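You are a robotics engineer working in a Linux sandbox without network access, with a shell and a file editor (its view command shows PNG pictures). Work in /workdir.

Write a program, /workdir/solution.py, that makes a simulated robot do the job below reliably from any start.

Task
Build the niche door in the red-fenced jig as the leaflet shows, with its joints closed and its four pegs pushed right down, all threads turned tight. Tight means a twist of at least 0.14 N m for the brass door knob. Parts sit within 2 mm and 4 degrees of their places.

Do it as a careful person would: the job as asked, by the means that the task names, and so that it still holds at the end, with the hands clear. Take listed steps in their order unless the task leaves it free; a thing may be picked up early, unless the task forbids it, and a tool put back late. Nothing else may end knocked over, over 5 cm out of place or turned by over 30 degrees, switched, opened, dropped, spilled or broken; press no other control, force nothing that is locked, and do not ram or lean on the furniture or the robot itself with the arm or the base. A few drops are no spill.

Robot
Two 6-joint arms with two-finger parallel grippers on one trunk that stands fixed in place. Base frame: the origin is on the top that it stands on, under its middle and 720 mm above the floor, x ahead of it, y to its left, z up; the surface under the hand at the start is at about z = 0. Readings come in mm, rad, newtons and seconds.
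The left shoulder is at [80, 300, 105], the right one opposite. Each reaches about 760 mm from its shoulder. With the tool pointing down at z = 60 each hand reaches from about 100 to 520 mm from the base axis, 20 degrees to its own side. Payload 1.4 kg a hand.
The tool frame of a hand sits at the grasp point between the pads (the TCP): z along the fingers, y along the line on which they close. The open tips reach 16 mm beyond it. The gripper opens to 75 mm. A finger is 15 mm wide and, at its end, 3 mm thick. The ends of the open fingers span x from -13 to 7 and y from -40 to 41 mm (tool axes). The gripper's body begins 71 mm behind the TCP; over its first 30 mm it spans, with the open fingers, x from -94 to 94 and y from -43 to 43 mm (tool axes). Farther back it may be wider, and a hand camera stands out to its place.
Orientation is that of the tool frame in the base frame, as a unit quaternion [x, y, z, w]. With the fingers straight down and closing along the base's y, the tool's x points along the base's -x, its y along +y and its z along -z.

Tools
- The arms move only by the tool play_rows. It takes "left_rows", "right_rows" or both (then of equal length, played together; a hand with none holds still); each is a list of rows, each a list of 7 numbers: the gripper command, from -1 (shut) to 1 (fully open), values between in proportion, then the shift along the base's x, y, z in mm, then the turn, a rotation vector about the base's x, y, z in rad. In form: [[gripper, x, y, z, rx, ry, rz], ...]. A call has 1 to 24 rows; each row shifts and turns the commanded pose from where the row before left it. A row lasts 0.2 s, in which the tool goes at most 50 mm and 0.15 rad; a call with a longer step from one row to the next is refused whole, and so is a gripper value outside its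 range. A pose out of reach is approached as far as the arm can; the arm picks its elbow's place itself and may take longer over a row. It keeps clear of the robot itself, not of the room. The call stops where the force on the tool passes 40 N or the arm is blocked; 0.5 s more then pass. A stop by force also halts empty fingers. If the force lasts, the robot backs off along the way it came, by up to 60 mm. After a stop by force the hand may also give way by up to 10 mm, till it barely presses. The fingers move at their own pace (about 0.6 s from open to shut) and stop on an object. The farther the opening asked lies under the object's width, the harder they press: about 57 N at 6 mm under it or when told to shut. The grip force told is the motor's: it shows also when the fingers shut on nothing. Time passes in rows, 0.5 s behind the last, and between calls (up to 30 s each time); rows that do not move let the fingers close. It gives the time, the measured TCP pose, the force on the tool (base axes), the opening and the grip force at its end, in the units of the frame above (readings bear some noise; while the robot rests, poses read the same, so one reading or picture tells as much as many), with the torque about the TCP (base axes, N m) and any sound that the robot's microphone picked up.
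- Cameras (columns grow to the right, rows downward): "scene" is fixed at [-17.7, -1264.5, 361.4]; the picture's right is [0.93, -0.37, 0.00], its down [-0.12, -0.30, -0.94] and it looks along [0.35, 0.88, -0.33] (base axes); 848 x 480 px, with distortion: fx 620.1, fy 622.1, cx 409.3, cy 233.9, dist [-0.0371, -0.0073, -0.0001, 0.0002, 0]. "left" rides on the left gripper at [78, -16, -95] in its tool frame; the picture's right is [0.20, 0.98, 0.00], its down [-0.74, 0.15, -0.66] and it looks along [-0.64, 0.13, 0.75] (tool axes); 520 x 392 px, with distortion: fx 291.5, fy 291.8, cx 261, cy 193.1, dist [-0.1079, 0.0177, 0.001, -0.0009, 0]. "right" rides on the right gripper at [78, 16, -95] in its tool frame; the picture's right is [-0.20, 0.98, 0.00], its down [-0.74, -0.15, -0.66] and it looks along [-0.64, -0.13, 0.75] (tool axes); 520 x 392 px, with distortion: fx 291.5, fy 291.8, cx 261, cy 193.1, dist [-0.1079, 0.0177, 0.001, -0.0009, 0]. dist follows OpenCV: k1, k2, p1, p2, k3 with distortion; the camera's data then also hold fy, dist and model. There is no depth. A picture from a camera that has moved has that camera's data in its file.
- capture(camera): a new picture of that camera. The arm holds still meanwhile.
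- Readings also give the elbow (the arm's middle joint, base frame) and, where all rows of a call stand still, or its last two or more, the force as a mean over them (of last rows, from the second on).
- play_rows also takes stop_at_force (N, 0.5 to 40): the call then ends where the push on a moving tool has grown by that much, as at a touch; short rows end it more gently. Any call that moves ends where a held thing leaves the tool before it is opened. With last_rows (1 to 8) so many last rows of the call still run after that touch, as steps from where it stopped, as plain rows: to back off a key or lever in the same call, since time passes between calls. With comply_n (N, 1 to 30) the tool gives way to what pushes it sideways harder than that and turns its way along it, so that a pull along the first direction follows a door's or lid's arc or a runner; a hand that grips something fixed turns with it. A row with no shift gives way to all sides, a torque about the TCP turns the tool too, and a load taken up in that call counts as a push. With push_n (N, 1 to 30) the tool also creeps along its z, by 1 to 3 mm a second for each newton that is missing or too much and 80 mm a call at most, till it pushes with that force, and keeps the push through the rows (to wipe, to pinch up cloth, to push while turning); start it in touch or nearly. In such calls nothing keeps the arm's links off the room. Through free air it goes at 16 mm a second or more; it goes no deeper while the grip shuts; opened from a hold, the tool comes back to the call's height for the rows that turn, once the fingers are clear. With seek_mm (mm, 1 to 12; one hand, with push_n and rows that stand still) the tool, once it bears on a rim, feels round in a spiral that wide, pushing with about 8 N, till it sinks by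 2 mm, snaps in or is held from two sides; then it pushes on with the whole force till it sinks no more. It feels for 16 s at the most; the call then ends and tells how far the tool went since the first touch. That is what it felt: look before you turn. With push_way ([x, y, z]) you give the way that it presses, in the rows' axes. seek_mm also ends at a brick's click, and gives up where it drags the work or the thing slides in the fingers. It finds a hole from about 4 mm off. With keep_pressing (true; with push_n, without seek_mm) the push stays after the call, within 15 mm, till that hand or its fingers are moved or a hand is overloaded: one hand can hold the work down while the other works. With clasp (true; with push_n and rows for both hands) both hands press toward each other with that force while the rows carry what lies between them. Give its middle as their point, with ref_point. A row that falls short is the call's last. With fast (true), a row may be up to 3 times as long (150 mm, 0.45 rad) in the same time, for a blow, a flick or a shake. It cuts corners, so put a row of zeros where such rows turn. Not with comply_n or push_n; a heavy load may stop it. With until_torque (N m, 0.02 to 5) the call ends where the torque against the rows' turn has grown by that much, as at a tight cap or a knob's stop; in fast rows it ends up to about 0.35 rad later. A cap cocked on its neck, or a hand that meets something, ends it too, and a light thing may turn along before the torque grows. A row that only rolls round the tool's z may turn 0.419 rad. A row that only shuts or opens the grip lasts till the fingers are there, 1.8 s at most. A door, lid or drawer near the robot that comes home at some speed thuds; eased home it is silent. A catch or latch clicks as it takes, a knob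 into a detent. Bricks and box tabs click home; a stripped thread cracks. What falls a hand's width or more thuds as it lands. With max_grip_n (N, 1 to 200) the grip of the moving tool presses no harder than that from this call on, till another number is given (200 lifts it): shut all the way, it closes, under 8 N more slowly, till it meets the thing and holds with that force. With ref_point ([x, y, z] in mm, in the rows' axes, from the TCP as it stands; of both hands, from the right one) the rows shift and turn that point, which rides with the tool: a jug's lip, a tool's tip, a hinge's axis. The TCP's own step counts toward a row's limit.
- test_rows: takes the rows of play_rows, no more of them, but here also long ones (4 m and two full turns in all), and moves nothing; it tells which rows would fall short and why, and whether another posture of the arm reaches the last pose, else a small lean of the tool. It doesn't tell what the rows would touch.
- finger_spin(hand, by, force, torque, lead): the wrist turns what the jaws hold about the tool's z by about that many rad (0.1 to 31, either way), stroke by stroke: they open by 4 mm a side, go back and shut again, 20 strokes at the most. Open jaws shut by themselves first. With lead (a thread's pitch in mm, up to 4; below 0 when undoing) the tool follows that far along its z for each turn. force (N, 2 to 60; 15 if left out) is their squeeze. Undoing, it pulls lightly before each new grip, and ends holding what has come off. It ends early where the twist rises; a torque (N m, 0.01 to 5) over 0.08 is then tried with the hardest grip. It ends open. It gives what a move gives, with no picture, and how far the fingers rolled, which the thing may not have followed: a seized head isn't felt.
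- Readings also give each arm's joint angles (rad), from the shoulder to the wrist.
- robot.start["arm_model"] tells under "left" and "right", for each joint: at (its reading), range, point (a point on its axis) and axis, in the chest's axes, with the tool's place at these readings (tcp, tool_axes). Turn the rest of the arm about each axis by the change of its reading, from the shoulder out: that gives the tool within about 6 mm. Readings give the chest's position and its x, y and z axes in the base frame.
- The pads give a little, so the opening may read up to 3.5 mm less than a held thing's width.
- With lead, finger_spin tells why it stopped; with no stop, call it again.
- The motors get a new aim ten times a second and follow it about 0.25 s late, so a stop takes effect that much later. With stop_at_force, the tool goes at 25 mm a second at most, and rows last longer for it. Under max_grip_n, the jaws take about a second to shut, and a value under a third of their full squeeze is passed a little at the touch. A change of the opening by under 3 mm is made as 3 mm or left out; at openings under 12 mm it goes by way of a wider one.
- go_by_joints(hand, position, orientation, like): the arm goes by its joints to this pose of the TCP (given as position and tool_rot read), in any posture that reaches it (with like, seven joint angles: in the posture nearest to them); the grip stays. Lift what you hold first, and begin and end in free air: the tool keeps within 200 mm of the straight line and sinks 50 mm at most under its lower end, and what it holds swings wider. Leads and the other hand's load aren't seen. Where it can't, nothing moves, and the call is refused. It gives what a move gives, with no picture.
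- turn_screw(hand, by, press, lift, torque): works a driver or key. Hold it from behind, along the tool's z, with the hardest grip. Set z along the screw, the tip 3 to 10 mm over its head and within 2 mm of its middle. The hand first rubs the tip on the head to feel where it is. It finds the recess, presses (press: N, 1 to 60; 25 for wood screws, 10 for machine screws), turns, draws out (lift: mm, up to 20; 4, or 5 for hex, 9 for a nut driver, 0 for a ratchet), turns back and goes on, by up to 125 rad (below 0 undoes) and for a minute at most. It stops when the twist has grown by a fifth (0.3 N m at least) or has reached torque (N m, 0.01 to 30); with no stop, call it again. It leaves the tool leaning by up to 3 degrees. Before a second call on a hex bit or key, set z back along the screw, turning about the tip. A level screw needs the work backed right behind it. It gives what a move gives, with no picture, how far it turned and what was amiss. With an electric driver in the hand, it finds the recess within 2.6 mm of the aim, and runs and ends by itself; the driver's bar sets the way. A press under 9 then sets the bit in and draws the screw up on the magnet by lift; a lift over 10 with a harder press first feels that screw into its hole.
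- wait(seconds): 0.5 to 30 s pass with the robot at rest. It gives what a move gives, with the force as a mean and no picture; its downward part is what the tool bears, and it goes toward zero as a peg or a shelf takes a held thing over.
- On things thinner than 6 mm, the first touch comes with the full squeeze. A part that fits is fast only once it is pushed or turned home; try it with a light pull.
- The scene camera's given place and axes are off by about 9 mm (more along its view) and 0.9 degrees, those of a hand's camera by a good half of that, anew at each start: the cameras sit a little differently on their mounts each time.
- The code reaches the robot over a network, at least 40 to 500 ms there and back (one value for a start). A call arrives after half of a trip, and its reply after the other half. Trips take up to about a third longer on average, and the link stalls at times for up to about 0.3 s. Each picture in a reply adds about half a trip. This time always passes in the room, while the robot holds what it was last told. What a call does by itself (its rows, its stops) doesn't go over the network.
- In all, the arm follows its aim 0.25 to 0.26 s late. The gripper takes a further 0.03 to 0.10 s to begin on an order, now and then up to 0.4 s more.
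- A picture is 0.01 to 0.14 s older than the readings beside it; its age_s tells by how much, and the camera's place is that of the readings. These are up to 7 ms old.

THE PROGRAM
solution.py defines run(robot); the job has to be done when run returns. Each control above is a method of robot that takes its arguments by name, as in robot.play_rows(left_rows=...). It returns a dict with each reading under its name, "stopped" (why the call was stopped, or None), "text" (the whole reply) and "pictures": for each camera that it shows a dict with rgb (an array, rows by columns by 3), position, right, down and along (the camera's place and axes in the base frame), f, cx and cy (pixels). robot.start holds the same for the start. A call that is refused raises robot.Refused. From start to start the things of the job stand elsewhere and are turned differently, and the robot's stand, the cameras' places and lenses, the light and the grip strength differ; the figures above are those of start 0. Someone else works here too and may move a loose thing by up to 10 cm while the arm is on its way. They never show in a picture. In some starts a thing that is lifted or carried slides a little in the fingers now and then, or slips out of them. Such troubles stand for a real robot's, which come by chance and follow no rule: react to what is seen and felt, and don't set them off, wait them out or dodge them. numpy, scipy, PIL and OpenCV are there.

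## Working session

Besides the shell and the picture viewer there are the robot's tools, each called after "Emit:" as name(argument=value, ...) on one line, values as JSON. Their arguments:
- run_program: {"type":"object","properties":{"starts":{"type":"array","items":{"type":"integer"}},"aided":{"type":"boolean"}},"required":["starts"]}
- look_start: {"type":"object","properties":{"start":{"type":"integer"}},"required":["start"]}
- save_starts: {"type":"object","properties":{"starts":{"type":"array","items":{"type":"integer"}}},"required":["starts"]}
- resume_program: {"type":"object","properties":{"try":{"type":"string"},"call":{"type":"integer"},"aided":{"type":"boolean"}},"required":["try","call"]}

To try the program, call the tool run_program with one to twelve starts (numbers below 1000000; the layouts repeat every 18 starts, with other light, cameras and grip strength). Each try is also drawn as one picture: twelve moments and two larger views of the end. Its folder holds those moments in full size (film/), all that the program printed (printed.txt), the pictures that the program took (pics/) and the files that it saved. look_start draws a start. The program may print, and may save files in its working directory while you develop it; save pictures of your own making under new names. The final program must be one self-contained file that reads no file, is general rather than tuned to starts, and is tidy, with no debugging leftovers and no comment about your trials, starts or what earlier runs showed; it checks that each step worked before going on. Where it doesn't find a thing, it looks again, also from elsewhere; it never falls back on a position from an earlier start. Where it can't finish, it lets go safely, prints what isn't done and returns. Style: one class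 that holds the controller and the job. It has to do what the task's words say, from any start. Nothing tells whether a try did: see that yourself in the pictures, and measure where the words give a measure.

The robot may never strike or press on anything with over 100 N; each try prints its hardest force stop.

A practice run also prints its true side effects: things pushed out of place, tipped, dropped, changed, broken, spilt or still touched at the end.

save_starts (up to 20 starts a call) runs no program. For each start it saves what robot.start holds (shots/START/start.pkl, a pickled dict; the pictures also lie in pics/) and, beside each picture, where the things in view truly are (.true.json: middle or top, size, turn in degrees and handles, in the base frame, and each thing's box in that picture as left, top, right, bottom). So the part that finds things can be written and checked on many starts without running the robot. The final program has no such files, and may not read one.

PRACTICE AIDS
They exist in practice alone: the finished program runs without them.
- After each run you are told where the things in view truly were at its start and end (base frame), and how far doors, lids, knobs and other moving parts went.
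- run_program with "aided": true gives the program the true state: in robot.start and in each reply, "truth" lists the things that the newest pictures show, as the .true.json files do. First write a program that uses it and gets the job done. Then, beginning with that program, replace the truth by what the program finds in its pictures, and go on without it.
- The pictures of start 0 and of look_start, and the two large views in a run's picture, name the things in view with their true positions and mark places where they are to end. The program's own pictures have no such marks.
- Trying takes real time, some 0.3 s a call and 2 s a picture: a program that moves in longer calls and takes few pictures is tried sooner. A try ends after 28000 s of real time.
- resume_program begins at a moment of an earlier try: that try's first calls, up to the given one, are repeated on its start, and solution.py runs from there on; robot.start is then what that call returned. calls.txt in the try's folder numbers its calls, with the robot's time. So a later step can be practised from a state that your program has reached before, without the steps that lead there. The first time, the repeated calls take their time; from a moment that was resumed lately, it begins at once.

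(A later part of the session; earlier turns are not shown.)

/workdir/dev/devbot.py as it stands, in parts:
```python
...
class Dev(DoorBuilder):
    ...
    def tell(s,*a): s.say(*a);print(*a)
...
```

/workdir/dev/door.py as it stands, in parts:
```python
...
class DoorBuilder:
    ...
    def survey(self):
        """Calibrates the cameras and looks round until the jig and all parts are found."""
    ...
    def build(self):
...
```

```bash
cd /workdir/dev; cat p5_search.py p6_handling.py
```

```text
    # ---- finding things

    def revisit(self, view):
        """Puts the estimate back to the moment of a view and marks the pixels that no known thing explains."""
        self.take_reading(view.hand, view.reading)
        view.camera, view.unexplained = self.where(self.arms[view.hand].camera), view.free.copy()
        for body in self.known():
            for solid in body.shape.solids:
                points = carry(self.where(body), solid.corners)
                points = np.linspace(points[:, None], points[None], 7 if len(points) < 13 else 2).reshape(-1, 3)
                uv = project(view.lens, view.camera, points)
                uv = uv[uv[:, 0] != UNSEEN].round().astype(np.int32)
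                if len(uv) and solid.material != PLATE:
                    cv2.fillConvexPoly(view.unexplained, cv2.convexHull(uv), 0)
        view.unexplained = cv2.erode(view.unexplained, np.ones((5, 5)))

    def find_jig(self, views):
        """Finds the jig with its stile in one arm's views, which ties that arm to it; tells whether it did."""
        known, guesses = self.jig.T is not None, []
        for view in views:
            self.revisit(view)
            view.unexplained = view.free
            guesses += footprint_guesses(view, "jig")
        for guess in sorted(guesses, key=lambda guess: -guess.score)[:6]:
            self.take_reading(guess.view.hand, guess.view.reading)
            if not known:
                self.assume(self.jig, guess.poses[0], np.zeros(6))
                self.assume(self.grooved, self.jig.T @ flat(0, 0, PLATE_TOP, 180), RESTING)
                self.loosen_together([self.jig, self.grooved], spread((15, 15, 0), (0, 0, 4)))
            fit = self.fit(guess.view, [self.jig, self.grooved], starts=12, guess=guess.poses[0])
            if fit and fit.shares.min() > 0.6 and fit.counts.min() > 60 and fit.surprise < 60:
                self.accept(fit)
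                return True
        if not known:
            self.jig.T = self.grooved.T = None
        return False

    def witnesses(self, views, kind, T):
        """The few views that show a thing at T best."""
        points = carry(T, SHAPES[kind].points[::4])
        shown = [sample(view.free, project(view.lens, view.camera, points[None])).mean() for view in views]
        worth = [share / size(view.camera[:3, 3] - T[:3, 3]) ** 2 for share, view in zip(shown, views)]
        return [views[k] for k in np.argsort(worth)[::-1][:4] if shown[k] > 0.3 and worth[k] > 0.3 * max(worth)]

    def weigh(self, kind, T, origin, witnesses):
        """Fits a guess to the view that it came from, and finds how well the witnesses bear it out."""
        body, fits = self.trial, []
        body.kind, body.shape = kind, SHAPES[kind]
        self.assume(body, T, doubt_of(kind, 25 if kind == "leaflet" else 8))
        self.take_reading(origin.hand, origin.reading)
        fit = self.fit(origin, [body], starts=8)
        if fit and fit.shares[0] > 0.6:
            self.assume(body, fit.poses[1], doubt_of(kind, 2.5))
            for view in witnesses:
                self.take_reading(view.hand, view.reading)
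                fits.append(self.fit(view, [body], starts=2))
        fits, T, body.T = [fit for fit in fits if fit], body.T, None
        credible = fits and np.average([fit.shares[0] for fit in fits], weights=[fit.counts[0] for fit in fits]) > 0.6
        return Record(kind=kind, T=T, support=sum(fit.support for fit in fits) if credible else -np.inf)

    def missing(self, kinds):
        return [body for body in self.bodies if body.kind in kinds and body.T is None and body is not self.trial]

    def occupied(self, point):
        """Whether a known part is at this point."""
        return any((solid.faces[:, :3] @ spot(inv(self.where(body)), point) + solid.faces[:, 3]).max() < 4
                   for body in self.known() if body is not self.jig for solid in body.shape.solids)

    def discover(self, views, kinds):
        """Finds in the views what is missing of these kinds of things, which may be taken for each other."""
        guesses, heights = [], self.heights(margin=0)
        for view in views if self.missing(kinds) else []:
            self.revisit(view)
            for kind in kinds:
                guesses += blob_guesses(view, kind, heights) if kind in ROUND else footprint_guesses(view, kind)
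        guesses.sort(key=lambda guess: -guess.score)
        for _ in range(25):
            guesses = [guess for guess in guesses if not self.occupied(guess.centre)]
            if not guesses or not self.missing(kinds):
                break
            first = guesses[0]
            reach = (70, 20, 99) if first.kind in BOARDS else 5 if first.kind in ROUND else (40, 150, 99)
            near = [g for g in guesses if (np.abs((g.centre - first.centre) @ first.poses[0][:3, :3]) < reach).all()]
            rivals = [g for kind in kinds for g in [g for g in near if g.kind == kind][:4 // len(kinds)]]
            guesses = [guess for guess in guesses if not any(guess is rival for rival in rivals)]
            witnesses = self.witnesses(views, first.kind, first.poses[0])
            best = max((self.weigh(g.kind, T, g.view, witnesses) for g in rivals for T in g.poses),
                       key=lambda trial: trial.support)
            self.debug_guess(first, best)
            if best.support > 0 and self.missing([best.kind]) and not self.occupied(spot(best.T, 10 * UP)):
                body = self.missing([best.kind])[0]
                self.assume(body, best.T, doubt_of(best.kind, 3))
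                for view in witnesses:
                    self.study(view, starts=2)

    def debug_guess(self, guess, best):
        pass

    def examine(self, views):
        """Finds in the views what is still missing."""
        for hand, arm in self.arms.items():
            arm.anchored = arm.anchored or self.find_jig([view for view in views if view.hand == hand])
        views = [view for view in views if self.arms[view.hand].anchored]
        for view in views:
            self.revisit(view)
        for view in sorted(views, key=lambda view: size(view.camera[:2, 3] - self.jig.T[:2, 3])):
            self.study(view, starts=3)
        for kinds in (["leaflet"], BOARDS, ROUND):
            self.discover(views, kinds)
        for hand in HANDS:
            self.take_reading(hand, self.reading)

    def vantages(self, rings, shift=0):
        return [(hand, flat(*self.arms[hand].base, side * (bearing + shift)) @ pointing(radius, 0, height, 0, pitch))
                for hand, side in zip(HANDS, (1, -1)) for radius, height, pitch, bearings in rings for bearing in bearings]

    def tour(self, vantages):
        views = []
        for hand, T in vantages:
            self.take_turn(hand)
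            self.arms[hand].grip = SHUT
            self.travel(hand, T)
            views.append(self.capture(hand))
        self.examine(views)

    def survey(self):
        """Calibrates the cameras and looks round until the jig and all parts are found."""
        for hand in HANDS:
            self.calibrate_mount(hand, self.robot.start["pictures"][hand])
        for rings, shift in ((RINGS[:2], 0), (RINGS[2:], 0), (RINGS, -15)):
            self.tour(self.vantages(rings, shift))
            if not self.missing(SHAPES) and all(arm.anchored for arm in self.arms.values()):
                break
        if self.missing(["jig", *WIDTHS]):
            raise RuntimeError("not found: " + ", ".join(body.kind for body in self.missing(SHAPES)))
        self.table_span = [extreme(body.T[1, 3] for body in self.known()) for extreme in (min, max)]

    def search(self, part):
        """Finds a part anew, looking first around where it was."""
        last, part.T, part.holder = self.where(part)[:2, 3], None, None
        for shift in (0, -15):
            vantages = self.vantages(RINGS, shift)
            order = np.argsort([size(spot(T, (-130, 0, 0))[:2] - last) for _, T in vantages])
            for batch in np.split(order, [4, 12]):
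                self.tour([vantages[k] for k in sorted(batch)])
                if part.T is not None:
                    return
        raise RuntimeError(f"a {part.kind} is lost")

    # ---- choosing grips

    def grips(self, part):
        """Tool poses in the part's frame with their costs, and the ways it may lie in the fingers when taken."""
        if part.kind in ROUND:
            offset, yaw, pitch = combinations([0], [0], [0, 8, 16, 24, 32, 40, 47, -10, -20])
            ways, way_costs = flat(yaw=np.arange(0, 360, 15)), np.zeros(24)
        else:
            offset, yaw, pitch = combinations(np.array([0, 0.4, -0.4, 0.8, -0.8]) * GRIP_SPANS[part.kind], [0, 180],
                                              [0, 10, 20, 28, 35, -12])
            rolls = np.array([0, 5, -5, 10, -10])
            ways, way_costs = pose((0, 0, 9)) @ about(0, rolls) @ pose((0, 0, -9)), np.abs(rolls) / 4
        poses = grip_poses(offset, yaw, pitch, TIP_HEIGHTS[part.kind])
        if part.kind == "peg":
            # A lying peg is taken at a slant, near either end, so that it can be stood up with the opposite slant.
            lying = grip_poses([11, 11, 0, 0, 0], [180, 0, 0, 0, 0], np.array([40, -40, 0, 15, 30]), 0.8)
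            poses = np.vstack([poses, inv(LYING) @ lying])
            offset, pitch = np.r_[offset, np.zeros(5)], np.r_[pitch, -50, 50, 90, 105, 120]
            ways = np.vstack([ways, pose((0, 0, 36)) @ about(1, 180) @ ways])
            way_costs = np.zeros(48)
        return Record(poses=poses, pitch=pitch, costs=np.abs(pitch) / 25 + np.abs(offset) / 40 + 0.3 * (pitch < 0),
                      ways=ways, way_costs=way_costs)

    def effort(self, hand, tools, opening, heights):
        """How awkward these tool poses are for an arm; infinite where it cannot work there."""
        arm = self.arms[hand]
        room = np.minimum(leeway(arm, tools), leeway(arm, moved(tools, 35 * UP)))
        cost = np.where(room > 0.05, 0.12 / np.clip(room, 0.05, 0.4), np.inf)
        cost += np.maximum(170 - size((tools[..., :3, 3] - arm.base)[..., :2]), 0) / 15
        possible = np.isfinite(cost)
        if possible.any():
            free = self.clearance(hand, tools[possible], opening, heights) > -1
            cost[possible] += np.where(free, 0, np.inf)
        return cost

    def resting_places(self, part):
        """Level places on the table or the jig's plate: poses by position and yaw, and which of them are free."""
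        low, high = np.clip(self.table_span, -470, 470)
        x, y, yaw = (v.reshape(-1, 12) for v in
                     combinations(np.arange(170, 460, 45), np.arange(low, high, 45), np.arange(0, 360, 30)))
        places = flat(x, y, 0, yaw)
        if part.kind == "peg":
            places = np.vstack([places, places @ LYING])
        under = height_at(self.heights(part, margin=16), carry(places, part.shape.points[::3]))
        level = under.max(-1)
        places[..., 2, 3] += level
        free = (level - under.min(-1) < 0.5) & (level < PLATE_TOP + 1)
        return places[free.any(1)], free[free.any(1)]

    def plan(self, parts, goals, upright=False):
        """The next carry: one of the parts to one of the goals, or else to a place where it can be taken anew.

        Each goal is a list of poses that the part must be brought to in one grip.
        """
        direct, indirect = [], []
        for part in parts:
            grips, heights, width = self.grips(part), self.heights(part), WIDTHS[part.kind]
            takes = part.T @ grips.ways[:, None] @ grips.poses
            starts, ends = {}, {}
            for hand in HANDS:
                start = self.effort(hand, takes, width + GRIP_ROOM, heights) + grips.way_costs[:, None]
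                end = self.effort(hand, goals[:, :, None] @ grips.poses, width + 6, heights).max(1) + 1.5 * grips.costs
                end[:, upright & (grips.pitch != 0)] = np.inf
                end += 1.5 * ((goals[:, None, -1] @ grips.poses)[..., 1, 0] > 0.7) * (part.kind == "rail")
                starts[hand], ends[hand] = start, end
                grip = np.argmin(start.min(0) + end.min(0))
                way, goal = start[:, grip].argmin(), end[:, grip].argmin()
                direct.append(Record(cost=start[way, grip] + end[goal, grip], part=part, hand=hand, goal=goal,
                                     way=grips.ways[way], hold=grips.poses[grip], rest=None))
            indirect.append((part, grips, heights, starts, ends))
        plans = direct
        if min(plan.cost for plan in direct) > REGRIP_COST:
            plans = direct + [plan for options in indirect for plan in self.stop_overs(goals, *options)]
        best = min(plans, key=lambda plan: plan.cost)
        return best if np.isfinite(best.cost) else None

    def stop_overs(self, goals, part, grips, heights, starts, ends):
        """For each hand, the best carry to a resting place: one that allows the last carry, or else lies nearer."""
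        places, free = self.resting_places(part)
        if not len(places) or not any(np.isfinite(end.min()) for end in ends.values()):
            return
        there = {hand: self.effort(hand, places[:, :, None] @ grips.poses, WIDTHS[part.kind] + GRIP_ROOM, heights)
                 + np.where(free, 0, np.inf)[..., None] for hand in HANDS}
        onward = np.min([(there[hand] + ends[hand].min(0)).min(-1) for hand in HANDS], axis=0)
        if part.kind in ROUND:
            standing = places[..., 2, 2] > 0.5
            slanted = np.min([there[hand][..., np.abs(grips.pitch) == 50].min(-1, initial=np.inf) for hand in HANDS], axis=0)
            onward = np.where(standing, onward.min(1, keepdims=True), np.minimum(onward, slanted + 2 * REGRIP_COST))
        goal = goals[:, 0, :2, 3].mean(0)
        distance = size(places[..., :2, 3] - goal)
        nearer = np.where(distance < size(part.T[:2, 3] - goal) - 60, 30 + distance / 50, np.inf)
        onward = np.minimum(onward, nearer) + distance / 400
        for hand in HANDS:
            cost = there[hand] + starts[hand].min(0) + np.minimum(grips.costs, 2.5) / 2 + onward[..., None]
            place, yaw, grip = np.unravel_index(cost.argmin(), cost.shape)
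            way = starts[hand][:, grip].argmin()
            yield Record(cost=cost[place, yaw, grip] + REGRIP_COST - 1, part=part, hand=hand, goal=None,
                         way=grips.ways[way], hold=grips.poses[grip], rest=places[place, yaw])

    # ---- taking and putting down

    def fetch(self, parts, goals, upright=False, lift=20):
        """Gets one of the parts into a grip that suits one of the goals; gives the plan that did it."""
        for _ in range(12):
            plan = self.plan(parts, goals, upright)
            if plan is None and lift and parts[0].kind in BOARDS:
                self.drag(parts)
                continue
            if plan is None or plan.rest is not None and not lift:
                break
            if plan.part.kind in ROUND:
                plan.part.T, plan.way = plan.part.T @ plan.way, np.eye(4)
            if self.take(plan.hand, plan.part, plan.way @ plan.hold):
                self.rise(plan.hand, lift)
                if plan.rest is None:
                    return plan
                self.put_down(plan.hand, plan.part, plan.rest)
        raise RuntimeError(f"no {parts[0].kind} could be taken")

    def drag(self, parts):
        """Draws a board that no grip suits toward an arm and into the open, with the shut fingertips on its top."""
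        options = []
        steps = carry(flat(yaw=np.arange(0, 360, 30)), [(55, 0, 0)])[:, 0]
        for part in parts:
            outline = carry(part.T, part.shape.points[::3])
            swept = outline + steps[:, None, None] * np.array([0.3, 0.6, 1.1])[:, None, None]
            blocked = (height_at(self.heights(part, margin=2), swept) > part.T[2, 3] + 1).any((1, 2))
            crowded = (height_at(self.heights(part, margin=26), outline + steps[:, None]) > part.T[2, 3] + 1).mean(1)
            for along in np.array([-1.1, -0.25, 0.25, 1.1]) * GRIP_SPANS[part.kind]:
                tip = spot(part.T, (along, -6, part.shape.solids[0].corners[:, 2].max()))
                for hand, arm in self.arms.items():
                    out = tip - arm.base
                    pitch = np.arange(0, 48, 6)
                    tools = pose(tip) @ grip_poses(0, np.degrees(np.arctan2(out[1], out[0])), pitch, 0)
                    cost = self.effort(hand, tools, 0, self.heights(part)) + pitch / 30
                    gain = 10 * crowded + np.abs(size(out + steps) - 350) / 40 + np.where(blocked, np.inf, 0)
                    options.append((cost.min() + gain.min() + abs(along) / 50, part, hand, tools[cost.argmin()], steps[gain.argmin()]))
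        cost, part, hand, tool, step = min(options, key=lambda option: option[0])
        if not np.isfinite(cost):
            raise RuntimeError(f"no {part.kind} can be reached")
        self.take_turn(hand)
        self.arms[hand].grip = SHUT
        self.travel(hand, moved(tool, 25 * UP))
        tool = inv(part.T) @ tool
        if self.sight(hand, part):
            tool = part.T @ tool
            self.settle(hand, moved(tool, 4 * UP), within=2.0)
            for share in np.linspace(0, 1, 5):
                self.press(hand, moved(tool, share * step), force=-4 * UP + 2 * share * unit(step), stride=4.0)
            went = between(tool, self.tool(hand))[:3] * [1, 1, 0]
            self.press(hand, self.tool(hand))
            self.rise(hand, 50)
            lever = tool[:3, 3] - part.T[:3, 3]
            turn = np.cross(lever, went)[2] / (lever[:2] @ lever[:2] + GRIP_SPANS[part.kind] ** 2 / 2)
            self.assume(part, moved(part.T, np.r_[went - np.cross(turn * UP, lever), turn * UP]), spread((8, 8, 0.1), (0.05, 0.05, 6)))
            self.debug("dragged", np.r_[went, 0, 0, turn])
            self.sight(hand, part)

    def sight(self, hand, part):
        """Looks for a part where it is expected, and around there; tells whether it has kept its place."""
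        before = part.T
        self.loosen(part.slot, spread((3, 3, 0), (0, 0, 0 if part.kind in ROUND else 2)))
        if not self.look(hand, part, starts=4):
            self.search(part)
            return False
        return size(between(before, part.T)[:3]) < 12

    def take(self, hand, part, grip):
        """Grips a part; False if that has to be planned anew."""
        width = WIDTHS[part.kind]
        self.take_turn(hand)
        self.arms[hand].grip = (width + GRIP_ROOM) / 37.5 - 1
        self.travel(hand, moved(part.T @ grip, 35 * UP))
        if not self.sight(hand, part):
            return False
        self.settle(hand, moved(part.T @ grip, 30 * UP), within=2.0)
        self.glide(hand, moved(part.T @ grip, 4 * UP), stride=10.0)
        if not self.look(hand, part):
            self.rise(hand, 35)
            return False
        self.settle(hand, part.T @ grip)
        lying = inv(self.tool(hand)) @ part.T
        self.set_opening(hand, 0, max_grip_n=200)
        if abs(self.arms[hand].opening - width + 1) > 3.5:
            self.set_opening(hand, width + GRIP_ROOM)
            self.rise(hand, 35)
            return False
        across = lying[:3, 1] * np.sign(lying[1, 1])
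        if part.kind in ROUND:
            across = unit([0, 1, 0] - lying[:3, 2] * lying[1, 2])
        lying = pose((0, 0, 9), np.cross(across, [0, 1, 0])) @ pose((0, 0, -9)) @ lying
        lying[1, 3] = 0
        self.assume(part, lying, spread((1.5, 0.3, 1.5), (0.6, 1.5, 0.6)), hand)
        return True

    def rise(self, hand, height):
        self.glide(hand, moved(self.tool(hand), height * UP), stride=12.0)

    def tool_for(self, part, T):
        """The tool pose that puts a held part at T."""
        return T @ inv(part.T)

    def check_hold(self, hand, part):
        """Measures how a held part lies in the fingers, where it may have slid; tells whether it shows."""
        view = self.capture(hand)
        for scale, starts in ((1, 4), (4, 16)):
            self.loosen(part.slot, spread((1.5 * scale, 0.1, 1.5 * scale), (0.3, 1.5 * scale, 0.3)))
            if any(body is part for body in self.study(view, starts)):
                return True
        return False

    def let_go(self, hand, part, level, room=GRIP_ROOM):
        """Opens the fingers from a part whose origin rests at the given level."""
        T = self.where(part)
        if T[2, 2] > 0.7:
            self.assume(part, flat(T[0, 3], T[1, 3], level, heading(T)), RESTING)
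        else:
            self.assume(part, flat(T[0, 3], T[1, 3], level, heading(T @ about(1, -90))) @ about(1, 90), doubt_of("peg", 4))
        self.set_opening(hand, WIDTHS[part.kind] + room)

    def put_down(self, hand, part, T):
        self.travel(hand, self.tool_for(part, moved(T, 15 * UP)))
        self.check_hold(hand, part)
        self.settle(hand, self.tool_for(part, moved(T, 4 * UP)), within=1.2)
        self.glide(hand, self.tool_for(part, moved(T, -2 * UP)), stride=3.0)
        self.let_go(hand, part, T[2, 3])
        self.rise(hand, 35)
        self.look(hand, part)


    def set_aside(self, hand, part):
        """Puts a held part down at a free place close by."""
        places, free = self.resting_places(part)
        places = places[free]
        cost = self.effort(hand, places @ inv(part.T), WIDTHS[part.kind] + GRIP_ROOM, self.heights())
        cost += size(places[:, :2, 3] - self.tool(hand)[:2, 3]) / 100 + 5 * (places[:, 2, 2] < 0.5)
        self.put_down(hand, part, places[cost.argmin()])
```

```bash
cd /workdir/dev; cat p7_job.py p8_pegs.py p9_run.py devbot.py ed.py
```

```text
    # ---- sliding the boards together

    def door(self):
        """The door's frame: on the plate under the grooved stile's middle, with the jig's axes."""
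        return self.grooved.T @ flat(yaw=180)

    def offset(self, part, place):
        """How far a part is from its place in the door: shift in the door's axes, then turn."""
        return between(place, inv(self.door()) @ self.where(part))

    def begun(self, parts, place):
        """The part, if any, that lies at a place or on its way into it."""
        for part in parts:
            miss = self.offset(part, place)
            if part.kind in ROUND:
                if size(miss[:2]) < 5 and miss[2] < (13 if part.kind == "peg" else 9) and self.where(part)[2, 2] > 0.9:
                    return part
            elif abs(miss[0]) < 15 and mouth_of(part, place) - 8 < miss[1] < 8 and abs(miss[2]) < 4 and abs(miss[5]) < 0.35:
                return part
        return None

    def review(self, hand, part):
        """Looks at the door after it was touched, which may have shifted its parts; tells whether the part shows."""
        touched = [body for body in self.known() if (body.fitted or body is part) and not body.holder]
        self.loosen_together(touched, spread((0.5, 1.5, 0), 0))
        for body in touched:
            self.loosen(body.slot, spread((0.5, 1, 0), (0, 0, 0.4)))
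        return self.look(hand, part, starts=4)

    def confirm(self, hand, part):
        """Finds where a part lies that was just let go: from here, from higher up, or else by a search."""
        if not self.review(hand, part):
            self.rise(hand, 30)
            self.loosen(part.slot, spread((3, 4, 3 * (part.kind in ROUND)), (0, 0, 3)))
            if not self.look(hand, part, starts=12):
                self.search(part)

    def lay_down(self, parts, place, short, aside=0.0):
        """Lays one of the parts on the plate before its mouth, in a grip that reaches to short mm before its place.

        A part that is stuck on its way is drawn back instead. Gives the slide that starts there, with a light grip,
        so that the part lies flat.
        """
        stuck, start = self.begun(parts, place), np.array([aside, mouth_of(parts[0], place) - 11, 0])
        goals = self.door() @ pose([[start, (0, -short, 0)]]) @ place
        plan = self.fetch([stuck], goals, lift=0) if stuck else self.fetch(parts, goals)
        hand, part = plan.hand, plan.part
        if not stuck:
            self.travel(hand, self.tool_for(part, self.door() @ pose(start + 14 * UP) @ place))
            if not self.check_hold(hand, part):
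                raise RuntimeError(f"the {part.kind} does not show in the fingers")
            self.settle(hand, self.tool_for(part, self.door() @ pose(start + 10 * UP) @ place), within=1.2)
            self.look(hand)
        slide = Record(hand=hand, part=part, door=self.door(), home=place @ inv(part.T), place=place)
        if stuck:
            for y in np.linspace(self.progress(slide)[1], start[1], 6)[1:]:
                self.lean(slide, (0, y, 0), (0, -1.5, -1))
        else:
            self.settle(hand, slide.door @ pose(start + 3 * UP) @ slide.home)
        self.lean(slide, start, (0, 0, -2))
        self.play(hand, np.zeros((1, 6)), max_grip_n=LIGHT_GRIP)
        return slide

    def progress(self, slide):
        """Where the tool is, in the door's axes, from where it would be with the part at its place."""
        return between(slide.home, inv(slide.door) @ self.tool(slide.hand))[:3]

    def lean(self, slide, offset, force, yaw=0.0, stride=6.0):
        """Sends the tool to an offset from the slide's end, pressing with a force; both are in the door's axes."""
        self.press(slide.hand, moved(slide.door @ pose(offset) @ slide.home, np.r_[0, 0, 0, np.radians(yaw) * UP]),
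                   force=slide.door[:3, :3] @ force, stride=stride)
        self.debug(f"  lean {np.round(offset, 1)} {np.round(force, 1)} {yaw}", between(slide.home, inv(slide.door) @ self.tool(slide.hand)), True)

    def advance(self, slide, goal, sideways=0.0, aside=0.0):
        """Slides on in short pushes; tells whether the part got to the goal."""
        push = 1.5
        while push < 6:
            before = self.progress(slide)[1]
            self.lean(slide, (aside, min(before + 16, goal), 0), (sideways, push, -2))
            if self.progress(slide)[1] > goal - 2:
                return True
            push += 2 * (self.progress(slide)[1] < before + 3)
        return False

    def creep(self, slide, goal, sideways, yaw):
        """Slides on in steps too light to twist a part that catches; tells whether it got to the goal."""
        stalls = 0
        while stalls < 2:
            before = self.progress(slide)[1]
            self.lean(slide, (0, min(before + 4, goal), 0), (sideways, 1.5 + stalls, -2), yaw, stride=2.0)
            if self.progress(slide)[1] > goal - 1.5:
                return True
            stalls = stalls + 1 if self.progress(slide)[1] < before + 1.5 else 0
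        return False

    def feel_in(self, slide, mouth, skew):
        """Works a board past the rails' ends, which it meets at the mouth: one corner first, then a sweep sideways."""
        for sweep in (2.0, -2.0, 2.5, -2.5, 3.0, -3.0, 4.0, -4.0):
            side = np.sign(sweep)
            self.lean(slide, (0, mouth - 8, 0), (-side, 0, -2), skew * side)
            if (self.creep(slide, mouth + 14, -0.7 * sweep, skew * side)
                    or self.creep(slide, mouth + 14, sweep, skew * side / 3)):
                return True
        return False

    def leave(self, slide, room):
        """Lets go of the part where it is and lifts the hand."""
        here = self.progress(slide) * [1, 1, 0]
        self.lean(slide, here, (0, 0, 0))
        self.let_go(slide.hand, slide.part, PLATE_TOP, room)

    def slide_rail(self, rails, place):
        """Leads the tenon into the stile's groove, along it to the mortise, and home."""
        out = np.sign(place[0, 3])
        slide = self.lay_down(rails, place, 0, -3.5 * out)
        self.advance(slide, -27, aside=-2.5 * out)
        for sideways in (3, 4.5, 6):
            here = self.progress(slide)[1]
            self.lean(slide, (0, here, 0), (sideways * out, 0, -2), yaw=-sideways * out / 1.5)
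            self.lean(slide, (0, here + 4, 0), (sideways * out / 2, 3, -2), yaw=-sideways * out / 3)
            if self.advance(slide, 0, sideways=out):
                self.lean(slide, (0, 0, 0), (2 * out, 6, -2))
                break
        self.leave(slide, 12)
        here = self.progress(slide)[1]
        self.lean(slide, (7 * out, here, 1), (2 * out, 0, 0))
        self.lean(slide, (out, here, 1), (0, 0, 0))
        self.glide(slide.hand, slide.door @ pose((out, here, 45)) @ slide.home, stride=10.0)
        self.confirm(slide.hand, slide.part)
        self.debug("left at", self.offset(slide.part, place), True)
        return slide.part

    def slide_board(self, boards, place):
        """Slides a slat or the studded stile in as far as the leading finger has room, and pushes it home."""
        short, skew = (20, 3) if boards[0].kind == "slat" else (15, -1)
        board, mouth = self.begun(boards, place), mouth_of(boards[0], place)
        if board is None or self.offset(board, place)[1] < mouth + 10:
            slide = self.lay_down(boards, place, short)
            if self.feel_in(slide, mouth, skew):
                self.advance(slide, -short)
            self.leave(slide, 7)
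            self.glide(slide.hand, slide.door @ pose(self.progress(slide) * [1, 1, 0] + 35 * UP) @ slide.home, stride=10.0)
            board = slide.part
            self.confirm(slide.hand, board)
            self.debug("left at", self.offset(board, place), True)
        if self.offset(board, place)[1] >= mouth + 10:
            self.push_home(board, place)
        return board

    def stance(self, points, yaws, heights):
        """The hand and the tool's axes that bring the shut fingertips most easily to all of these points."""
        yaw, pitch = combinations(yaws, [0, 10, 20, 28])
        axes = grip_poses(0, yaw, pitch, 0)
        tools = pose(points)[:, None] @ axes
        costs = np.array([self.effort(hand, tools, 0, heights).max(0) + pitch / 15 for hand in HANDS])
        if not np.isfinite(costs.min()):
            raise RuntimeError("a place on the door cannot be reached")
        hand, choice = np.unravel_index(costs.argmin(), costs.shape)
        return HANDS[hand], axes[choice]

    def push_home(self, part, place, aside=0.0, push=10.0):
        """Pushes a part toward the grooved stile with the shut fingertips."""
        door, gap = self.door(), self.offset(part, place)[1]
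        tip = place[:3, 3] + [aside, -WIDTHS[part.kind] / 2 - 3.5, 3]
        hand, axes = self.stance(carry(door, [tip + [0, gap - 8, 0], tip - [0, 4, 0]]),
                                 heading(door) + np.array([0, 180]), self.heights(part))
        slide = Record(hand=hand, part=part, door=door, home=inv(door) @ pose(spot(door, tip)) @ axes)
        self.take_turn(hand)
        self.arms[hand].grip = SHUT
        self.travel(hand, door @ pose((0, gap - 9, 18)) @ slide.home)
        self.look(hand)
        self.settle(hand, door @ pose((0, gap - 9, 0)) @ slide.home, within=1.5)
        for force in (1.5, 4, push):
            while True:
                before = self.progress(slide)[1]
                self.lean(slide, (0, min(before + 16, 0), 0), (0, force, 0))
                if not before + 3 < self.progress(slide)[1] < -3:
                    break
        reached = min(self.progress(slide)[1], 0)
        self.lean(slide, (0, reached - 6, 0), (0, 0, 0))
        self.glide(hand, door @ pose((0, reached - 8, 50)) @ slide.home)
        self.assume(part, door @ pose((0, reached, 0)) @ place, spread((1, 3, 0.1), (0.05, 0.05, 1)))
        self.confirm(hand, part)
        self.debug("pushed to", self.offset(part, place), True)

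    def debug(self, what, step, quiet=False):
        (self.say if quiet else self.tell)(what, np.r_[step[:3], np.degrees(step[3:])].round(1))

    # ---- pegs and knob

    def enter(self, parts, place, rim, swing=0):
        """Gets one of the round parts into a hole or onto the stud, which begins rim mm over its place.

        The grip can then swing by so many degrees. Gives the slide that leads down to the place.
        """
        turns, stuck = place @ flat(yaw=np.arange(0, 360, 15)), self.begun(parts, place)
        goals = self.door() @ np.stack([moved(turns, (rim + 7) * UP), turns @ flat(yaw=swing / 2), turns @ flat(yaw=swing)], 1)
        plan = self.fetch([stuck], goals, swing != 0, lift=0) if stuck else self.fetch(parts, goals, swing != 0)
        hand, part, place = plan.hand, plan.part, turns[plan.goal]
        if stuck:
            place = flat(*place[:3, 3], heading(inv(self.door()) @ self.where(part)))
        else:
            self.travel(hand, self.tool_for(part, self.door() @ moved(place, (rim + 19) * UP)))
            if not self.check_hold(hand, part):
                raise RuntimeError(f"the {part.kind} does not show in the fingers")
            for _ in range(2):
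                self.settle(hand, self.tool_for(part, self.door() @ moved(place, (rim + 7) * UP)), within=0.7)
                self.look(hand)
            self.debug("hover", self.offset(part, place), True)
        slide = Record(hand=hand, part=part, door=self.door(), home=place @ inv(part.T), place=place)
        if not stuck and not self.sink(slide, rim, rim / 2 + 1):
            raise RuntimeError(f"the {part.kind} does not find its seat")
        return slide

    def sink(self, slide, rim, goal, aim=np.zeros(3)):
        """Lowers a part lightly from the rim to the goal, rubbing it to and fro where it stays; tells if it got there."""
        self.settle(slide.hand, slide.door @ pose(aim + (rim + 2) * UP) @ slide.home, within=0.8)
        self.lean(slide, aim + (rim - 2.5) * UP, (0, 0, 0), stride=3.0)
        centre = aim
        for stroke in range(14):
            before = self.progress(slide)
            self.lean(slide, before * [1, 1, 0] + (before[2] - 3 * (before[2] < rim - 4)) * UP, (0, 0, -2.5), stride=3.0)
            depth = self.progress(slide)[2]
            if depth < goal:
                return True
            if depth < rim - 4:
                centre = self.progress(slide) * [1, 1, 0]
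            if depth > before[2] - 1.5:
                way = spot(flat(yaw=stroke * 67.5), (1, 0, 0))
                for side, reach in ((1, 1), (-1, 1), (1, 0)):
                    self.lean(slide, centre + side * way * reach + depth * UP,
                              side * way * (0.8 + reach * (0.6 + stroke / 14)) - 2.5 * UP, stride=3.0)
                    if self.progress(slide)[2] < depth - 2:
                        break
        return False

    def release(self, hand, part):
        """Lets go of a round part that sits in its hole or on the stud."""
        self.press(hand, self.tool(hand))
        T = self.where(part)
        self.assume(part, flat(*T[:3, 3], heading(T)), spread((1, 1, 1.2), 0.05))
        self.set_opening(hand, WIDTHS[part.kind] + 14)

    def drive_peg(self, pegs, place):
        slide = self.enter(pegs, place, 17)
        for push in (5, 10, 16, 22):
            self.lean(slide, self.progress(slide) * [1, 1, 0], (0, 0, -push), stride=3.0)
            if push > 5 and self.progress(slide)[2] < 0:
                break
        self.debug("depth", np.r_[self.progress(slide), 0, 0, 0], True)
        self.lean(slide, self.progress(slide), (0, 0, -1))
        self.release(slide.hand, slide.part)
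        self.rise(slide.hand, 25)
        self.confirm(slide.hand, slide.part)
        return slide.part

    def swing(self, hand, T, hold, step):
        """Tool poses that turn a grip in steps about the upright axis through T, as far as the arm can."""
        tools = flat(*T[:3, 3], heading(T) + step * np.arange(25)) @ hold
        return tools[1:max(np.argmin(np.r_[leeway(self.arms[hand], tools) > 0.1, False]), 2)]

    def regrip_knob(self, hand, force):
        knob, hold = self.knob, self.grips(self.knob).poses[0]
        self.release(hand, knob)
        back = self.swing(hand, knob.T, hold, 10)
        self.glide(hand, *back)
        knob.T = back[-1] @ inv(hold)
        if not self.review(hand, knob):
            raise RuntimeError("the knob does not show on its stud")
        self.settle(hand, knob.T @ hold)
        lying = inv(self.tool(hand)) @ knob.T
        self.set_opening(hand, 0, max_grip_n=force)
        lying[1, 3] = 0
        self.assume(knob, lying, spread(0.5, 0.3), hand)

    def turn_knob(self, hand, step, pieces, twists, limit):
        """Turns the knob clockwise until the twist is up by a limit on its usual run; tells whether it came to that."""
        path = self.swing(hand, self.where(self.knob), inv(self.knob.T), -step)
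        for piece in np.array_split(path, min(pieces, len(path))):
            self.press(hand, *piece, force=-1.5 * UP)
            twists.append(self.arms[hand].torque[2])
            if twists[-1] > np.median(twists) + limit:
                return True
        return False

    def screw_knob(self, knobs, place):
        """Runs the knob down in a grip that slips before the thread could strip, then tightens it by its twist."""
        hand, twists = self.enter(knobs, place, 11, swing=-120).hand, [0.0] * 3
        self.play(hand, np.zeros((1, 6)), max_grip_n=TURNING_GRIP)
        for _ in range(20):
            n = len(twists)
            if self.turn_knob(hand, 10, 6, twists, TIGHT / 2):
                self.say("run", np.array(twists[n:]));n = len(twists)
                self.regrip_knob(hand, 200)
                if self.turn_knob(hand, 1.2, 24, twists, TIGHT):
                    self.tell("tight", np.array(twists[n:]), "idle %.2f" % np.median(twists), "strokes", _)
                    self.release(hand, self.knob)
                    self.rise(hand, 30)
                    self.confirm(hand, self.knob)
                    return self.knob
            self.debug("stroke %s" % np.array(twists[n:]), self.offset(self.knob, place), True)
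            self.regrip_knob(hand, TURNING_GRIP)
        raise RuntimeError("the knob does not tighten")

    # ---- the job as a whole

    def steps(self):
        """The leaflet's steps in their order: a name, the parts to choose from, the place in the door, the work."""
        return ([(f"rail {k + 1}", self.rails, flat(102.5 * side, -97.5, 0, 90 * side), self.slide_rail)
                 for k, side in enumerate((1, -1))]
                + [(f"slat {k + 1}", self.slats, flat(0, -45 - 50 * k, 0), self.slide_board) for k in range(3)]
                + [("studded stile", [self.studded], flat(0, -195, 0), self.slide_board)]
                + [(f"peg {k + 1}", self.pegs, flat(x, y, 2), self.drive_peg)
                   for k, (y, x) in enumerate(zip(*combinations([-6.5, -188.5], [103, -103])))]
                + [("knob", [self.knob], flat(0, -195, 19), self.screw_knob)])

    def seated(self, part, place):
        miss = self.offset(part, place)
        if part.kind in ROUND:
            return size(miss[:2]) < 4 and miss[2] < 1.8
        return abs(miss[0]) < 2.5 and miss[1] > (-1.5 if part is self.studded else -3.5) and abs(miss[5]) < np.radians(2.5)

    def recover(self, place):
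        """Frees the hands after a mishap: what they hold is left in its seat or set aside, what they lost is looked for."""
        for hand, arm in self.arms.items():
            part, arm.aim = self.held(hand), None
            if self.dropped(hand):
                self.assume(part, self.where(part), RESTING)
                self.rise(hand, 30)
                self.search(part)
            elif part and self.begun([part], place):
                if part.kind in ROUND:
                    self.release(hand, part)
                else:
                    self.let_go(hand, part, PLATE_TOP, 7)
                self.rise(hand, 35)
            elif part:
                self.rise(hand, 25)
                self.set_aside(hand, part)

    def join(self, parts, place, work):
        """Brings one of the parts to its place, and goes at it again until the pictures show it there."""
        for _ in range(7):
            try:
                self.recover(place)
                part = work([part for part in parts if not part.fitted], place)
                self.debug(part.kind, self.offset(part, place), self.seated(part, place))
                if self.seated(part, place):
                    part.fitted = True
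                    return
            except RuntimeError as trouble:
                self.tell(f"Trying again: {trouble}.")
        raise RuntimeError(f"the {parts[0].kind} does not get to its place")

    def build(self):
        self.grooved.fitted = True
        for name, parts, place, work in self.steps():
            if name in self.done:
                continue
            self.checkpoint(name.replace(" ", ""))
            self.join(parts, place, work)
            self.done.append(name)
        self.checkpoint("end")
        self.push_home(self.studded, flat(0, -195, 0), aside=40)
        for hand in HANDS:
            self.park(hand)
"""dev subclass: logging, overlays, checkpoints, truth-based finding"""
import sys,os,time,json,traceback,copy
from dbg import *
import door
class Proxy:
    def __init__(s,robot,bot=None): s.r=robot;s.n=0;s.log=open('log.txt','a',buffering=1);s.truth={}
    def __getattr__(s,name):
        f=getattr(s.r,name)
        if name in('start','Refused'): return f
        def call(**k):
            r=f(**k);s.n+=1
            o={a:b for a,b in k.items() if not a.endswith('_rows')};h=k.get('hand') or k.get('camera') or('left' if 'left_rows' in k else 'right')
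            if name=='play_rows':
                R=np.array(k[h+'_rows']);d=R[:,1:].sum(0);d[3:]*=57.3
                s.log.write(f"#{s.n} t{r['clock']:.1f} {h[0]} n{len(R)} g{R[-1,0]:.2f} d{d} {o or ''} -> {np.array(r[h+'_position'])} F{np.array(r[h+'_ft_force'])} w{r[h+'_grip_width']} {r['stopped'] or ''}\n")
            elif name!='capture': s.log.write(f"#{s.n} {name} {o} {r['text'][:600]}\n")
            s.last=r
            if name!='capture': pickle.dump((s.n,name,k,{a:b for a,b in r.items() if a not in('pictures','truth')}),open('calls.pkl','ab'))
            if r.get('truth'): s.lasttruth=r['truth']
            return r
        return call
def truth_pose(t):
    k=t['name'];c=t['centre'];z=t['foot_top_z'][0]
    if 'leaflet' in k: return flat(c[0],c[1],0,t['yaw']+90)@pose((-96,0,0))
    return flat(c[0],c[1],z,t['yaw']+(0 if 'rail' in k or 'peg' in k or 'knob' in k else 90)+(180 if 'stile' in k and 0 else 0))
class Dev(DoorBuilder):
    def __init__(s,robot):
        super().__init__(Proxy(robot));s.np=0
    def say(s,*a): s.robot.log.write(' '.join(map(str,a))+'\n')
    def tell(s,*a): s.say(*a);print(*a)
    def accept(s,fit): super().accept(fit);s.lastfit=fit
    def fit(s,view,bodies,starts=1,guess=None):
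        f=super().fit(view,bodies,starts,guess);s.tried=f
        if f is not None and (f.shares.min()<.5): s.say('      weak',[(b.kind,int(c),round(float(x),2)) for b,c,x in zip(f.bodies,f.counts,f.shares) if x<.5])
        return f
    def capture(s,hand):
        v=super().capture(hand);s.np+=1;v.n=s.robot.n
        pickle.dump((hand,v.lens,{k:x for k,x in v.reading.items() if k.startswith(hand)}),open(f'v{v.n:03d}.pkl','wb'));return v
    def study(s,view,starts=1):
        if not hasattr(view,'n'): view.n=0
        s.lastfit=s.tried=None;s.take_reading(view.hand,view.reading);T0=s.tool(view.hand);out=super().study(view,starts);f=s.lastfit or s.tried
        n=getattr(view,'n',0);cv2.imwrite(f'o{n:03d}.jpg',overlay(view,f,1.5)[:,:,::-1])
        if s.lastfit: pickle.dump((f.poses,[b.kind for b in f.bodies],f.shares,view.free>0,[(b.kind,s.where(b)) for b in s.known() if not any(b is x for x in f.bodies)]),open(f'f{n:03d}.pkl','wb'))
        s.say(f'#{n} look',view.hand[0],'dtool',dsix(T0,s.tool(view.hand)),[(b.kind[:4],int(c),round(float(x),2)) for b,c,x in zip(f.bodies,f.counts,f.shares)] if s.lastfit else 'NOFIT')
        return out
    def rel(s,body): return six(inv(s.jig.T)@s.where(body))
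    def plan(s,*a,**k):
        t=time.time();p=super().plan(*a,**k)
        if p: s.say('plan',p.part.kind,six(p.part.T)[[0,1,5]],p.hand,'cost',round(p.cost,1),'goal',p.goal,'rest',None if p.rest is None else six(p.rest)[[0,1,2,5]],'take',six(p.way@p.hold@about(1,180)),round(time.time()-t,1),'s')
        return p
    def checkpoint(s,name):
        d={k:v for k,v in s.__dict__.items() if k not in('robot','lastfit','tried')};pickle.dump((s.robot.n,d),open(f'cp_{name}.pkl','wb'));s.say('checkpoint',name,'call',s.robot.n)
    @classmethod
    def resume(cls,robot,path):
        s=cls.__new__(cls);n,d=pickle.load(open(path,'rb'));s.__dict__.update(d);s.robot=Proxy(robot);s.robot.n=n
        for b in s.bodies:
            if b.kind in SHAPES: b.shape=SHAPES[b.kind]
        for a in s.arms.values(): a.aim=None
        s.note({**robot.start,'stopped':None});return s
    def search(s,part):
        s.tell('search',part.kind,six(s.where(part))[:3].round());super().search(part);s.tell('found',six(part.T).round())
    def check_hold(s,hand,part):
        T=part.T;r=super().check_hold(hand,part);d=dsix(T,part.T)
        (s.tell if not r or size(d[:3])>3 or size(d[3:])>3 else s.say)('hold',part.kind,r,d.round(1));return r
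def start_number(): return int(os.getcwd().split('start')[-1].split('_')[0])
def sub(f,a,b,n=1):
    s=open('/workdir/dev/'+f).read();assert s.count(a)>=1,(f,a);open('/workdir/dev/'+f,'w').write(s.replace(a,b) if n==0 else s.replace(a,b,n))
def redef(f,name,text):
    """replace a method or function by name"""
    import re
    s=open('/workdir/dev/'+f).read();m=re.search(r'^( *)def '+name+r'\(',s,re.M);assert m,(f,name)
    e=re.search(r'\n\n+(?='+m.group(1)+r'\S)' if m.group(1) else r'\n\n\n',s[m.end():]);end=m.end()+e.start() if e else len(s.rstrip('\n'))
    open('/workdir/dev/'+f,'w').write(s[:m.start()]+text.strip('\n')+s[end:])
```

```bash
cd /workdir/dev; sed -n 255,275p p3_vision.py; sed -n 1,32p p4_class.py; cat build.sh dbg.py show.py t9.py t13.py t14.py
```

```text
        fitting = 70 < area < 600 if kind == "peg" else 350 < area < 1300 and view.masks["brass"][blob].mean() > 0.25
        if ray[2] > -0.3 or not fitting:
            continue
        wide, narrow = (cv2.dilate(blob.astype(np.uint8), np.ones((width, width))) for width in (9, 5))
        alone = (view.unexplained * ~view.masks["wood"])[wide > narrow].mean()
        lying = flat(yaw=np.degrees(np.arctan2(dy, dx))) @ about(1, 90)
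        poses = []
        for level in (0, PLATE_TOP, 16, RACK_TOP, 19, 28, 31):
            for turn, height in [(np.eye(4), 18), (lying, 5)][:1 + (kind == "peg")]:
                sunk = RACK_DEPTH * (level == RACK_TOP and height == 18)
                centre = origin + ray * (level + height - sunk / 2 - origin[2]) / ray[2]
                if abs(height_at(heights, centre) - level) < 0.5 and (np.abs(centre[:2] - (400, 0)) < (380, 980)).all():
                    poses.append(pose(centre - sunk / 2 * UP) @ turn @ pose(-18 * UP))
        if poses and alone > 0.3:
            yield Record(kind=kind, view=view, score=alone - ray[2], centre=spot(poses[0], 18 * UP), poses=poses)


# ---------------------------------------------------------------- the job

MAP_ORIGIN, MAP_CELL, MAP_SIZE = np.array([-150.0, -1100.0]), 2.0, (525, 1100)
WIDTHS = {"rail": 45.0, "studded stile": 45.0, "slat": 55.0, "peg": 10.0, "knob": 30.0}
TIP_HEIGHTS = {"rail": 8.7, "studded stile": 4.0, "slat": 3.0, "peg": 22.0, "knob": 9.0}
GRIP_SPANS = {"rail": 70.0, "studded stile": 90.0, "slat": 60.0}
ROUND = ("peg", "knob")
GRIP_ROOM = 20.0
LIGHT_GRIP, TURNING_GRIP, TIGHT = 8.0, 20.0, 0.45
SHUT = -0.97
REGRIP_COST = 4.5
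# Where the cameras look from, about each arm's base: radius, height, pitch, and bearings toward the arm's own side.
RINGS = [(220, 180, 8, (87, 52, 17, -17, -52)), (280, 200, 17, (-65, -35, 0, 35, 70, 100)),
         (170, 140, 0, (100, 70, 35, 0, -35, -70))]
LYING = pose((-18, 0, 5)) @ about(1, 90)
RESTING = spread((1.5, 1.5, 0.1), (0.05, 0.05, 1.0))


def height_at(heights, points):
    cells = np.clip(((points[..., :2] - MAP_ORIGIN) / MAP_CELL + 0.5).astype(int), 0, np.array(MAP_SIZE) - 1)
    return heights[cells[..., 0], cells[..., 1]]


def mouth_of(board, place):
    """How far from its place a board first meets what it slides into."""
    return -200.2 - place[1, 3] if board.kind == "slat" else -32.0


def doubt_of(kind, mm):
    """The spread of a pose on the table that is known to about so many mm."""
    return spread((mm, mm, 0.1), (0.05, 0.05, min(mm, 6) * (2 if kind == "peg" else 0.5)))

#!/bin/sh
cd /workdir/dev; cat p[0-9]_*.py > door.py; python -c "import door"
import numpy as np,cv2,pickle
from door import *
np.set_printoptions(precision=2,suppress=True,linewidth=170)
def overlay(view,fit,s=2):
    im=cv2.resize(view.lens['rgb'],None,fx=s,fy=s,interpolation=cv2.INTER_CUBIC)
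    if fit is not None:
        for (u,v),g in zip(pixels(view.lens,fit.xy),fit.good):
            cv2.circle(im,(int(((u+.5)*s-.5)*8),int(((v+.5)*s-.5)*8)),7,(0,255,0) if g else (255,0,255),-1,cv2.LINE_AA,3)
    return im[::-1,::-1]
def save(ims,f='/workdir/out/a.png',cols=2):
    ims=list(ims)
    while len(ims)%cols: ims.append(ims[0]*0)
    cv2.imwrite(f,np.vstack([np.hstack(ims[i:i+cols]) for i in range(0,len(ims),cols)])[:,:,::-1])
def six(T):
    r=Rotation.from_matrix(T[:3,:3]).as_euler('xyz',degrees=True);return np.r_[T[:3,3],r]
def dsix(A,B):
    d=between(A,B);d[3:]=np.degrees(d[3:]);return d
import sys,glob,cv2,numpy as np
d=glob.glob(f'/workdir/runs/{int(sys.argv[1]):03d}_start{sys.argv[2]}*')[0];ims=[]
for n in sys.argv[3:]:
    im=cv2.imread(f'{d}/o{int(n):03d}.jpg').copy();cv2.putText(im,n,(5,25),0,.9,(0,255,255),2);ims.append(im)
c=min(2,len(ims)) if len(ims)<5 else 3
if c==3: ims=[cv2.resize(i,(520,392),interpolation=cv2.INTER_AREA) for i in ims]
while len(ims)%c: ims.append(ims[0]*0)
cv2.imwrite('/workdir/out/a.png',np.vstack([np.hstack(ims[i:i+c]) for i in range(0,len(ims),c)]))
from devbot import *
import glob
def cp(run,name):
    d=glob.glob(f'/workdir/runs/{run:03d}_*')[0] if isinstance(run,int) else '/workdir/runs/'+run
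    b=DoorBuilder.__new__(DoorBuilder);n,s=pickle.load(open(f'{d}/cp_{name}.pkl','rb'));b.__dict__.update(s)
    for p in b.bodies:
        if p.kind in SHAPES: p.shape=SHAPES[p.kind]
    def view(k):
        h,l,r=pickle.load(open(f'{d}/v{k:03d}.pkl','rb'));return b.make_view(h,l,r)
    return b,view
if __name__=='__main__':
    b,view=cp(23,'peg1');ims=[]
    for k,box_ in((379,(200,100,330,230)),(250,(230,260,360,350))):
        v=view(k);im=v.lens['rgb'].copy();x0,y0,x1,y1=box_
        big=cv2.resize(np.clip((im[y0:y1,x0:x1]/255.)**.7*255,0,255).astype(np.uint8),(780,780*(y1-y0)//(x1-x0)),interpolation=cv2.INTER_CUBIC);m=cv2.resize(v.free[y0:y1,x0:x1],big.shape[1::-1],interpolation=cv2.INTER_NEAREST)
        big[cv2.Canny((m*255).astype(np.uint8),50,100)>0]=(255,255,0);ims.append(np.pad(big,((0,780-len(big)),(0,0),(0,0))))
    save(ims)
from t9 import *
def zoom(v,f,c,r=40,s=6.5):
    im=overlay(v,f,s)[::-1,::-1];x,y=(np.array(c)*s).astype(int);R=int(r*s);return np.pad(im,((R,R),(R,R),(0,0)))[y:y+2*R,x:x+2*R].copy()
if __name__=='__main__':
  import re
  L=open('/workdir/runs/023_start0/log.txt').read();ims=[]
  for name in('peg1','peg2','peg3'):
    b,view=cp(23,name);seg=L.split('checkpoint '+name)[1].split('checkpoint')[0];ks=re.findall(r'#(\d+) look.*\nhold peg',seg);pl=re.findall(r'plan peg.*',seg);print(pl,re.findall(r'hold peg.*',seg))
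    v=view(int(ks[-1]));b.take_reading(v.hand,v.reading);b.study(v,3);p=[p for p in b.pegs if not p.fitted][0];b.assume(p,inv(b.grips(p).poses[0]),spread((2,.3,2),(.6,2,.6)),v.hand)
    cam=b.where(b.arms[v.hand].camera);T=b.where(p);i,c=visible_edges(v,cam,p.shape,T,[(q.shape,b.where(q)) for q in b.known()]);d,xy,n=image_edges(cam,carry(T,p.shape.points[i]),p.shape.tangents[i]@T[:3,:3].T)
    c0=pixels(v.lens,xy).mean(0);ims.append(zoom(v,Record(xy=xy,good=np.ones(len(xy))),c0))
    f=b.fit(v,[p],4);print(f.shares,f.counts);b.accept(f);print(six(p.T));ims.append(zoom(v,f,c0))
  save(ims[::2]+ims[1::2],cols=3)
"""offline planning over all layouts with truth: which carries are planned"""
from data import *
import multiprocessing as mp
from t4 import state
def lying_fix(b,T):
    for t in T:
        if t['tilt']:
            p=min(b.pegs,key=lambda p:size(p.T[:2,3]-t['centre'][:2]));p.T=flat(*t['centre'][:2],0,float(os.environ.get('Y',t['yaw']+90)))@LYING
def job(s):
    st,V,T=load(s);b=DoorBuilder(Fake(st));with_truth(b,T);lying_fix(b,T);b.table_span=[f(p.T[1,3] for p in b.known()) for f in(min,max)];out=[]
    for name,parts,place,work in b.steps():
        free=[p for p in parts if not p.fitted];k=free[0].kind;D=b.door()
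        if k in ROUND:
            turns=place@flat(yaw=np.arange(0,360,15));sw=-120*(k=='knob');goals=D@np.stack([moved(turns,20*UP),turns@flat(yaw=sw/2),turns@flat(yaw=sw)],1)
        else:
            gaps={'rail':(42,0),'slat':(211.2+place[1,3],20),'studded stile':(43,15)}[k];goals=np.array([[D@pose((0,-g,0))@place for g in gaps]])
        o=''
        for i in range(5):
            p=b.plan(free,goals,k=='knob')
            if p is None: o+='NONE%s'%[six(q.T)[[0,1,5]].round() for q in free];break
            pit=np.degrees(np.arccos(min(1,-(p.part.T@p.way@p.hold)[2,2])))
            o+=p.hand[0].upper()+('%.0f'%pit if pit>25 else '')
            if p.rest is None: o+=('!%.0f'%p.cost if p.cost>6 else '');break
            p.part.T=p.rest
        else: o+='LOOP'
        q=p.part if p else free[0];q.T=D@place;q.fitted=True;out.append(o)
    print(s-18,*out,flush=True)
if __name__=='__main__': mp.Pool(2).map(job,[int(a)+18 for a in sys.argv[1:]] or range(18,36),1)
```

```bash
cd /workdir; cat > solution.py <<'EOF'
import sys
sys.path.insert(0,'/workdir/dev')
from devbot import *
def run(robot):
    b=Dev(robot)
    try: b.survey();b.build()
    except Exception: b.tell(traceback.format_exc()[-600:])
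EOF
cp solution.py dev/wrapper.py; dev/build.sh
```

```text
(no output)
```

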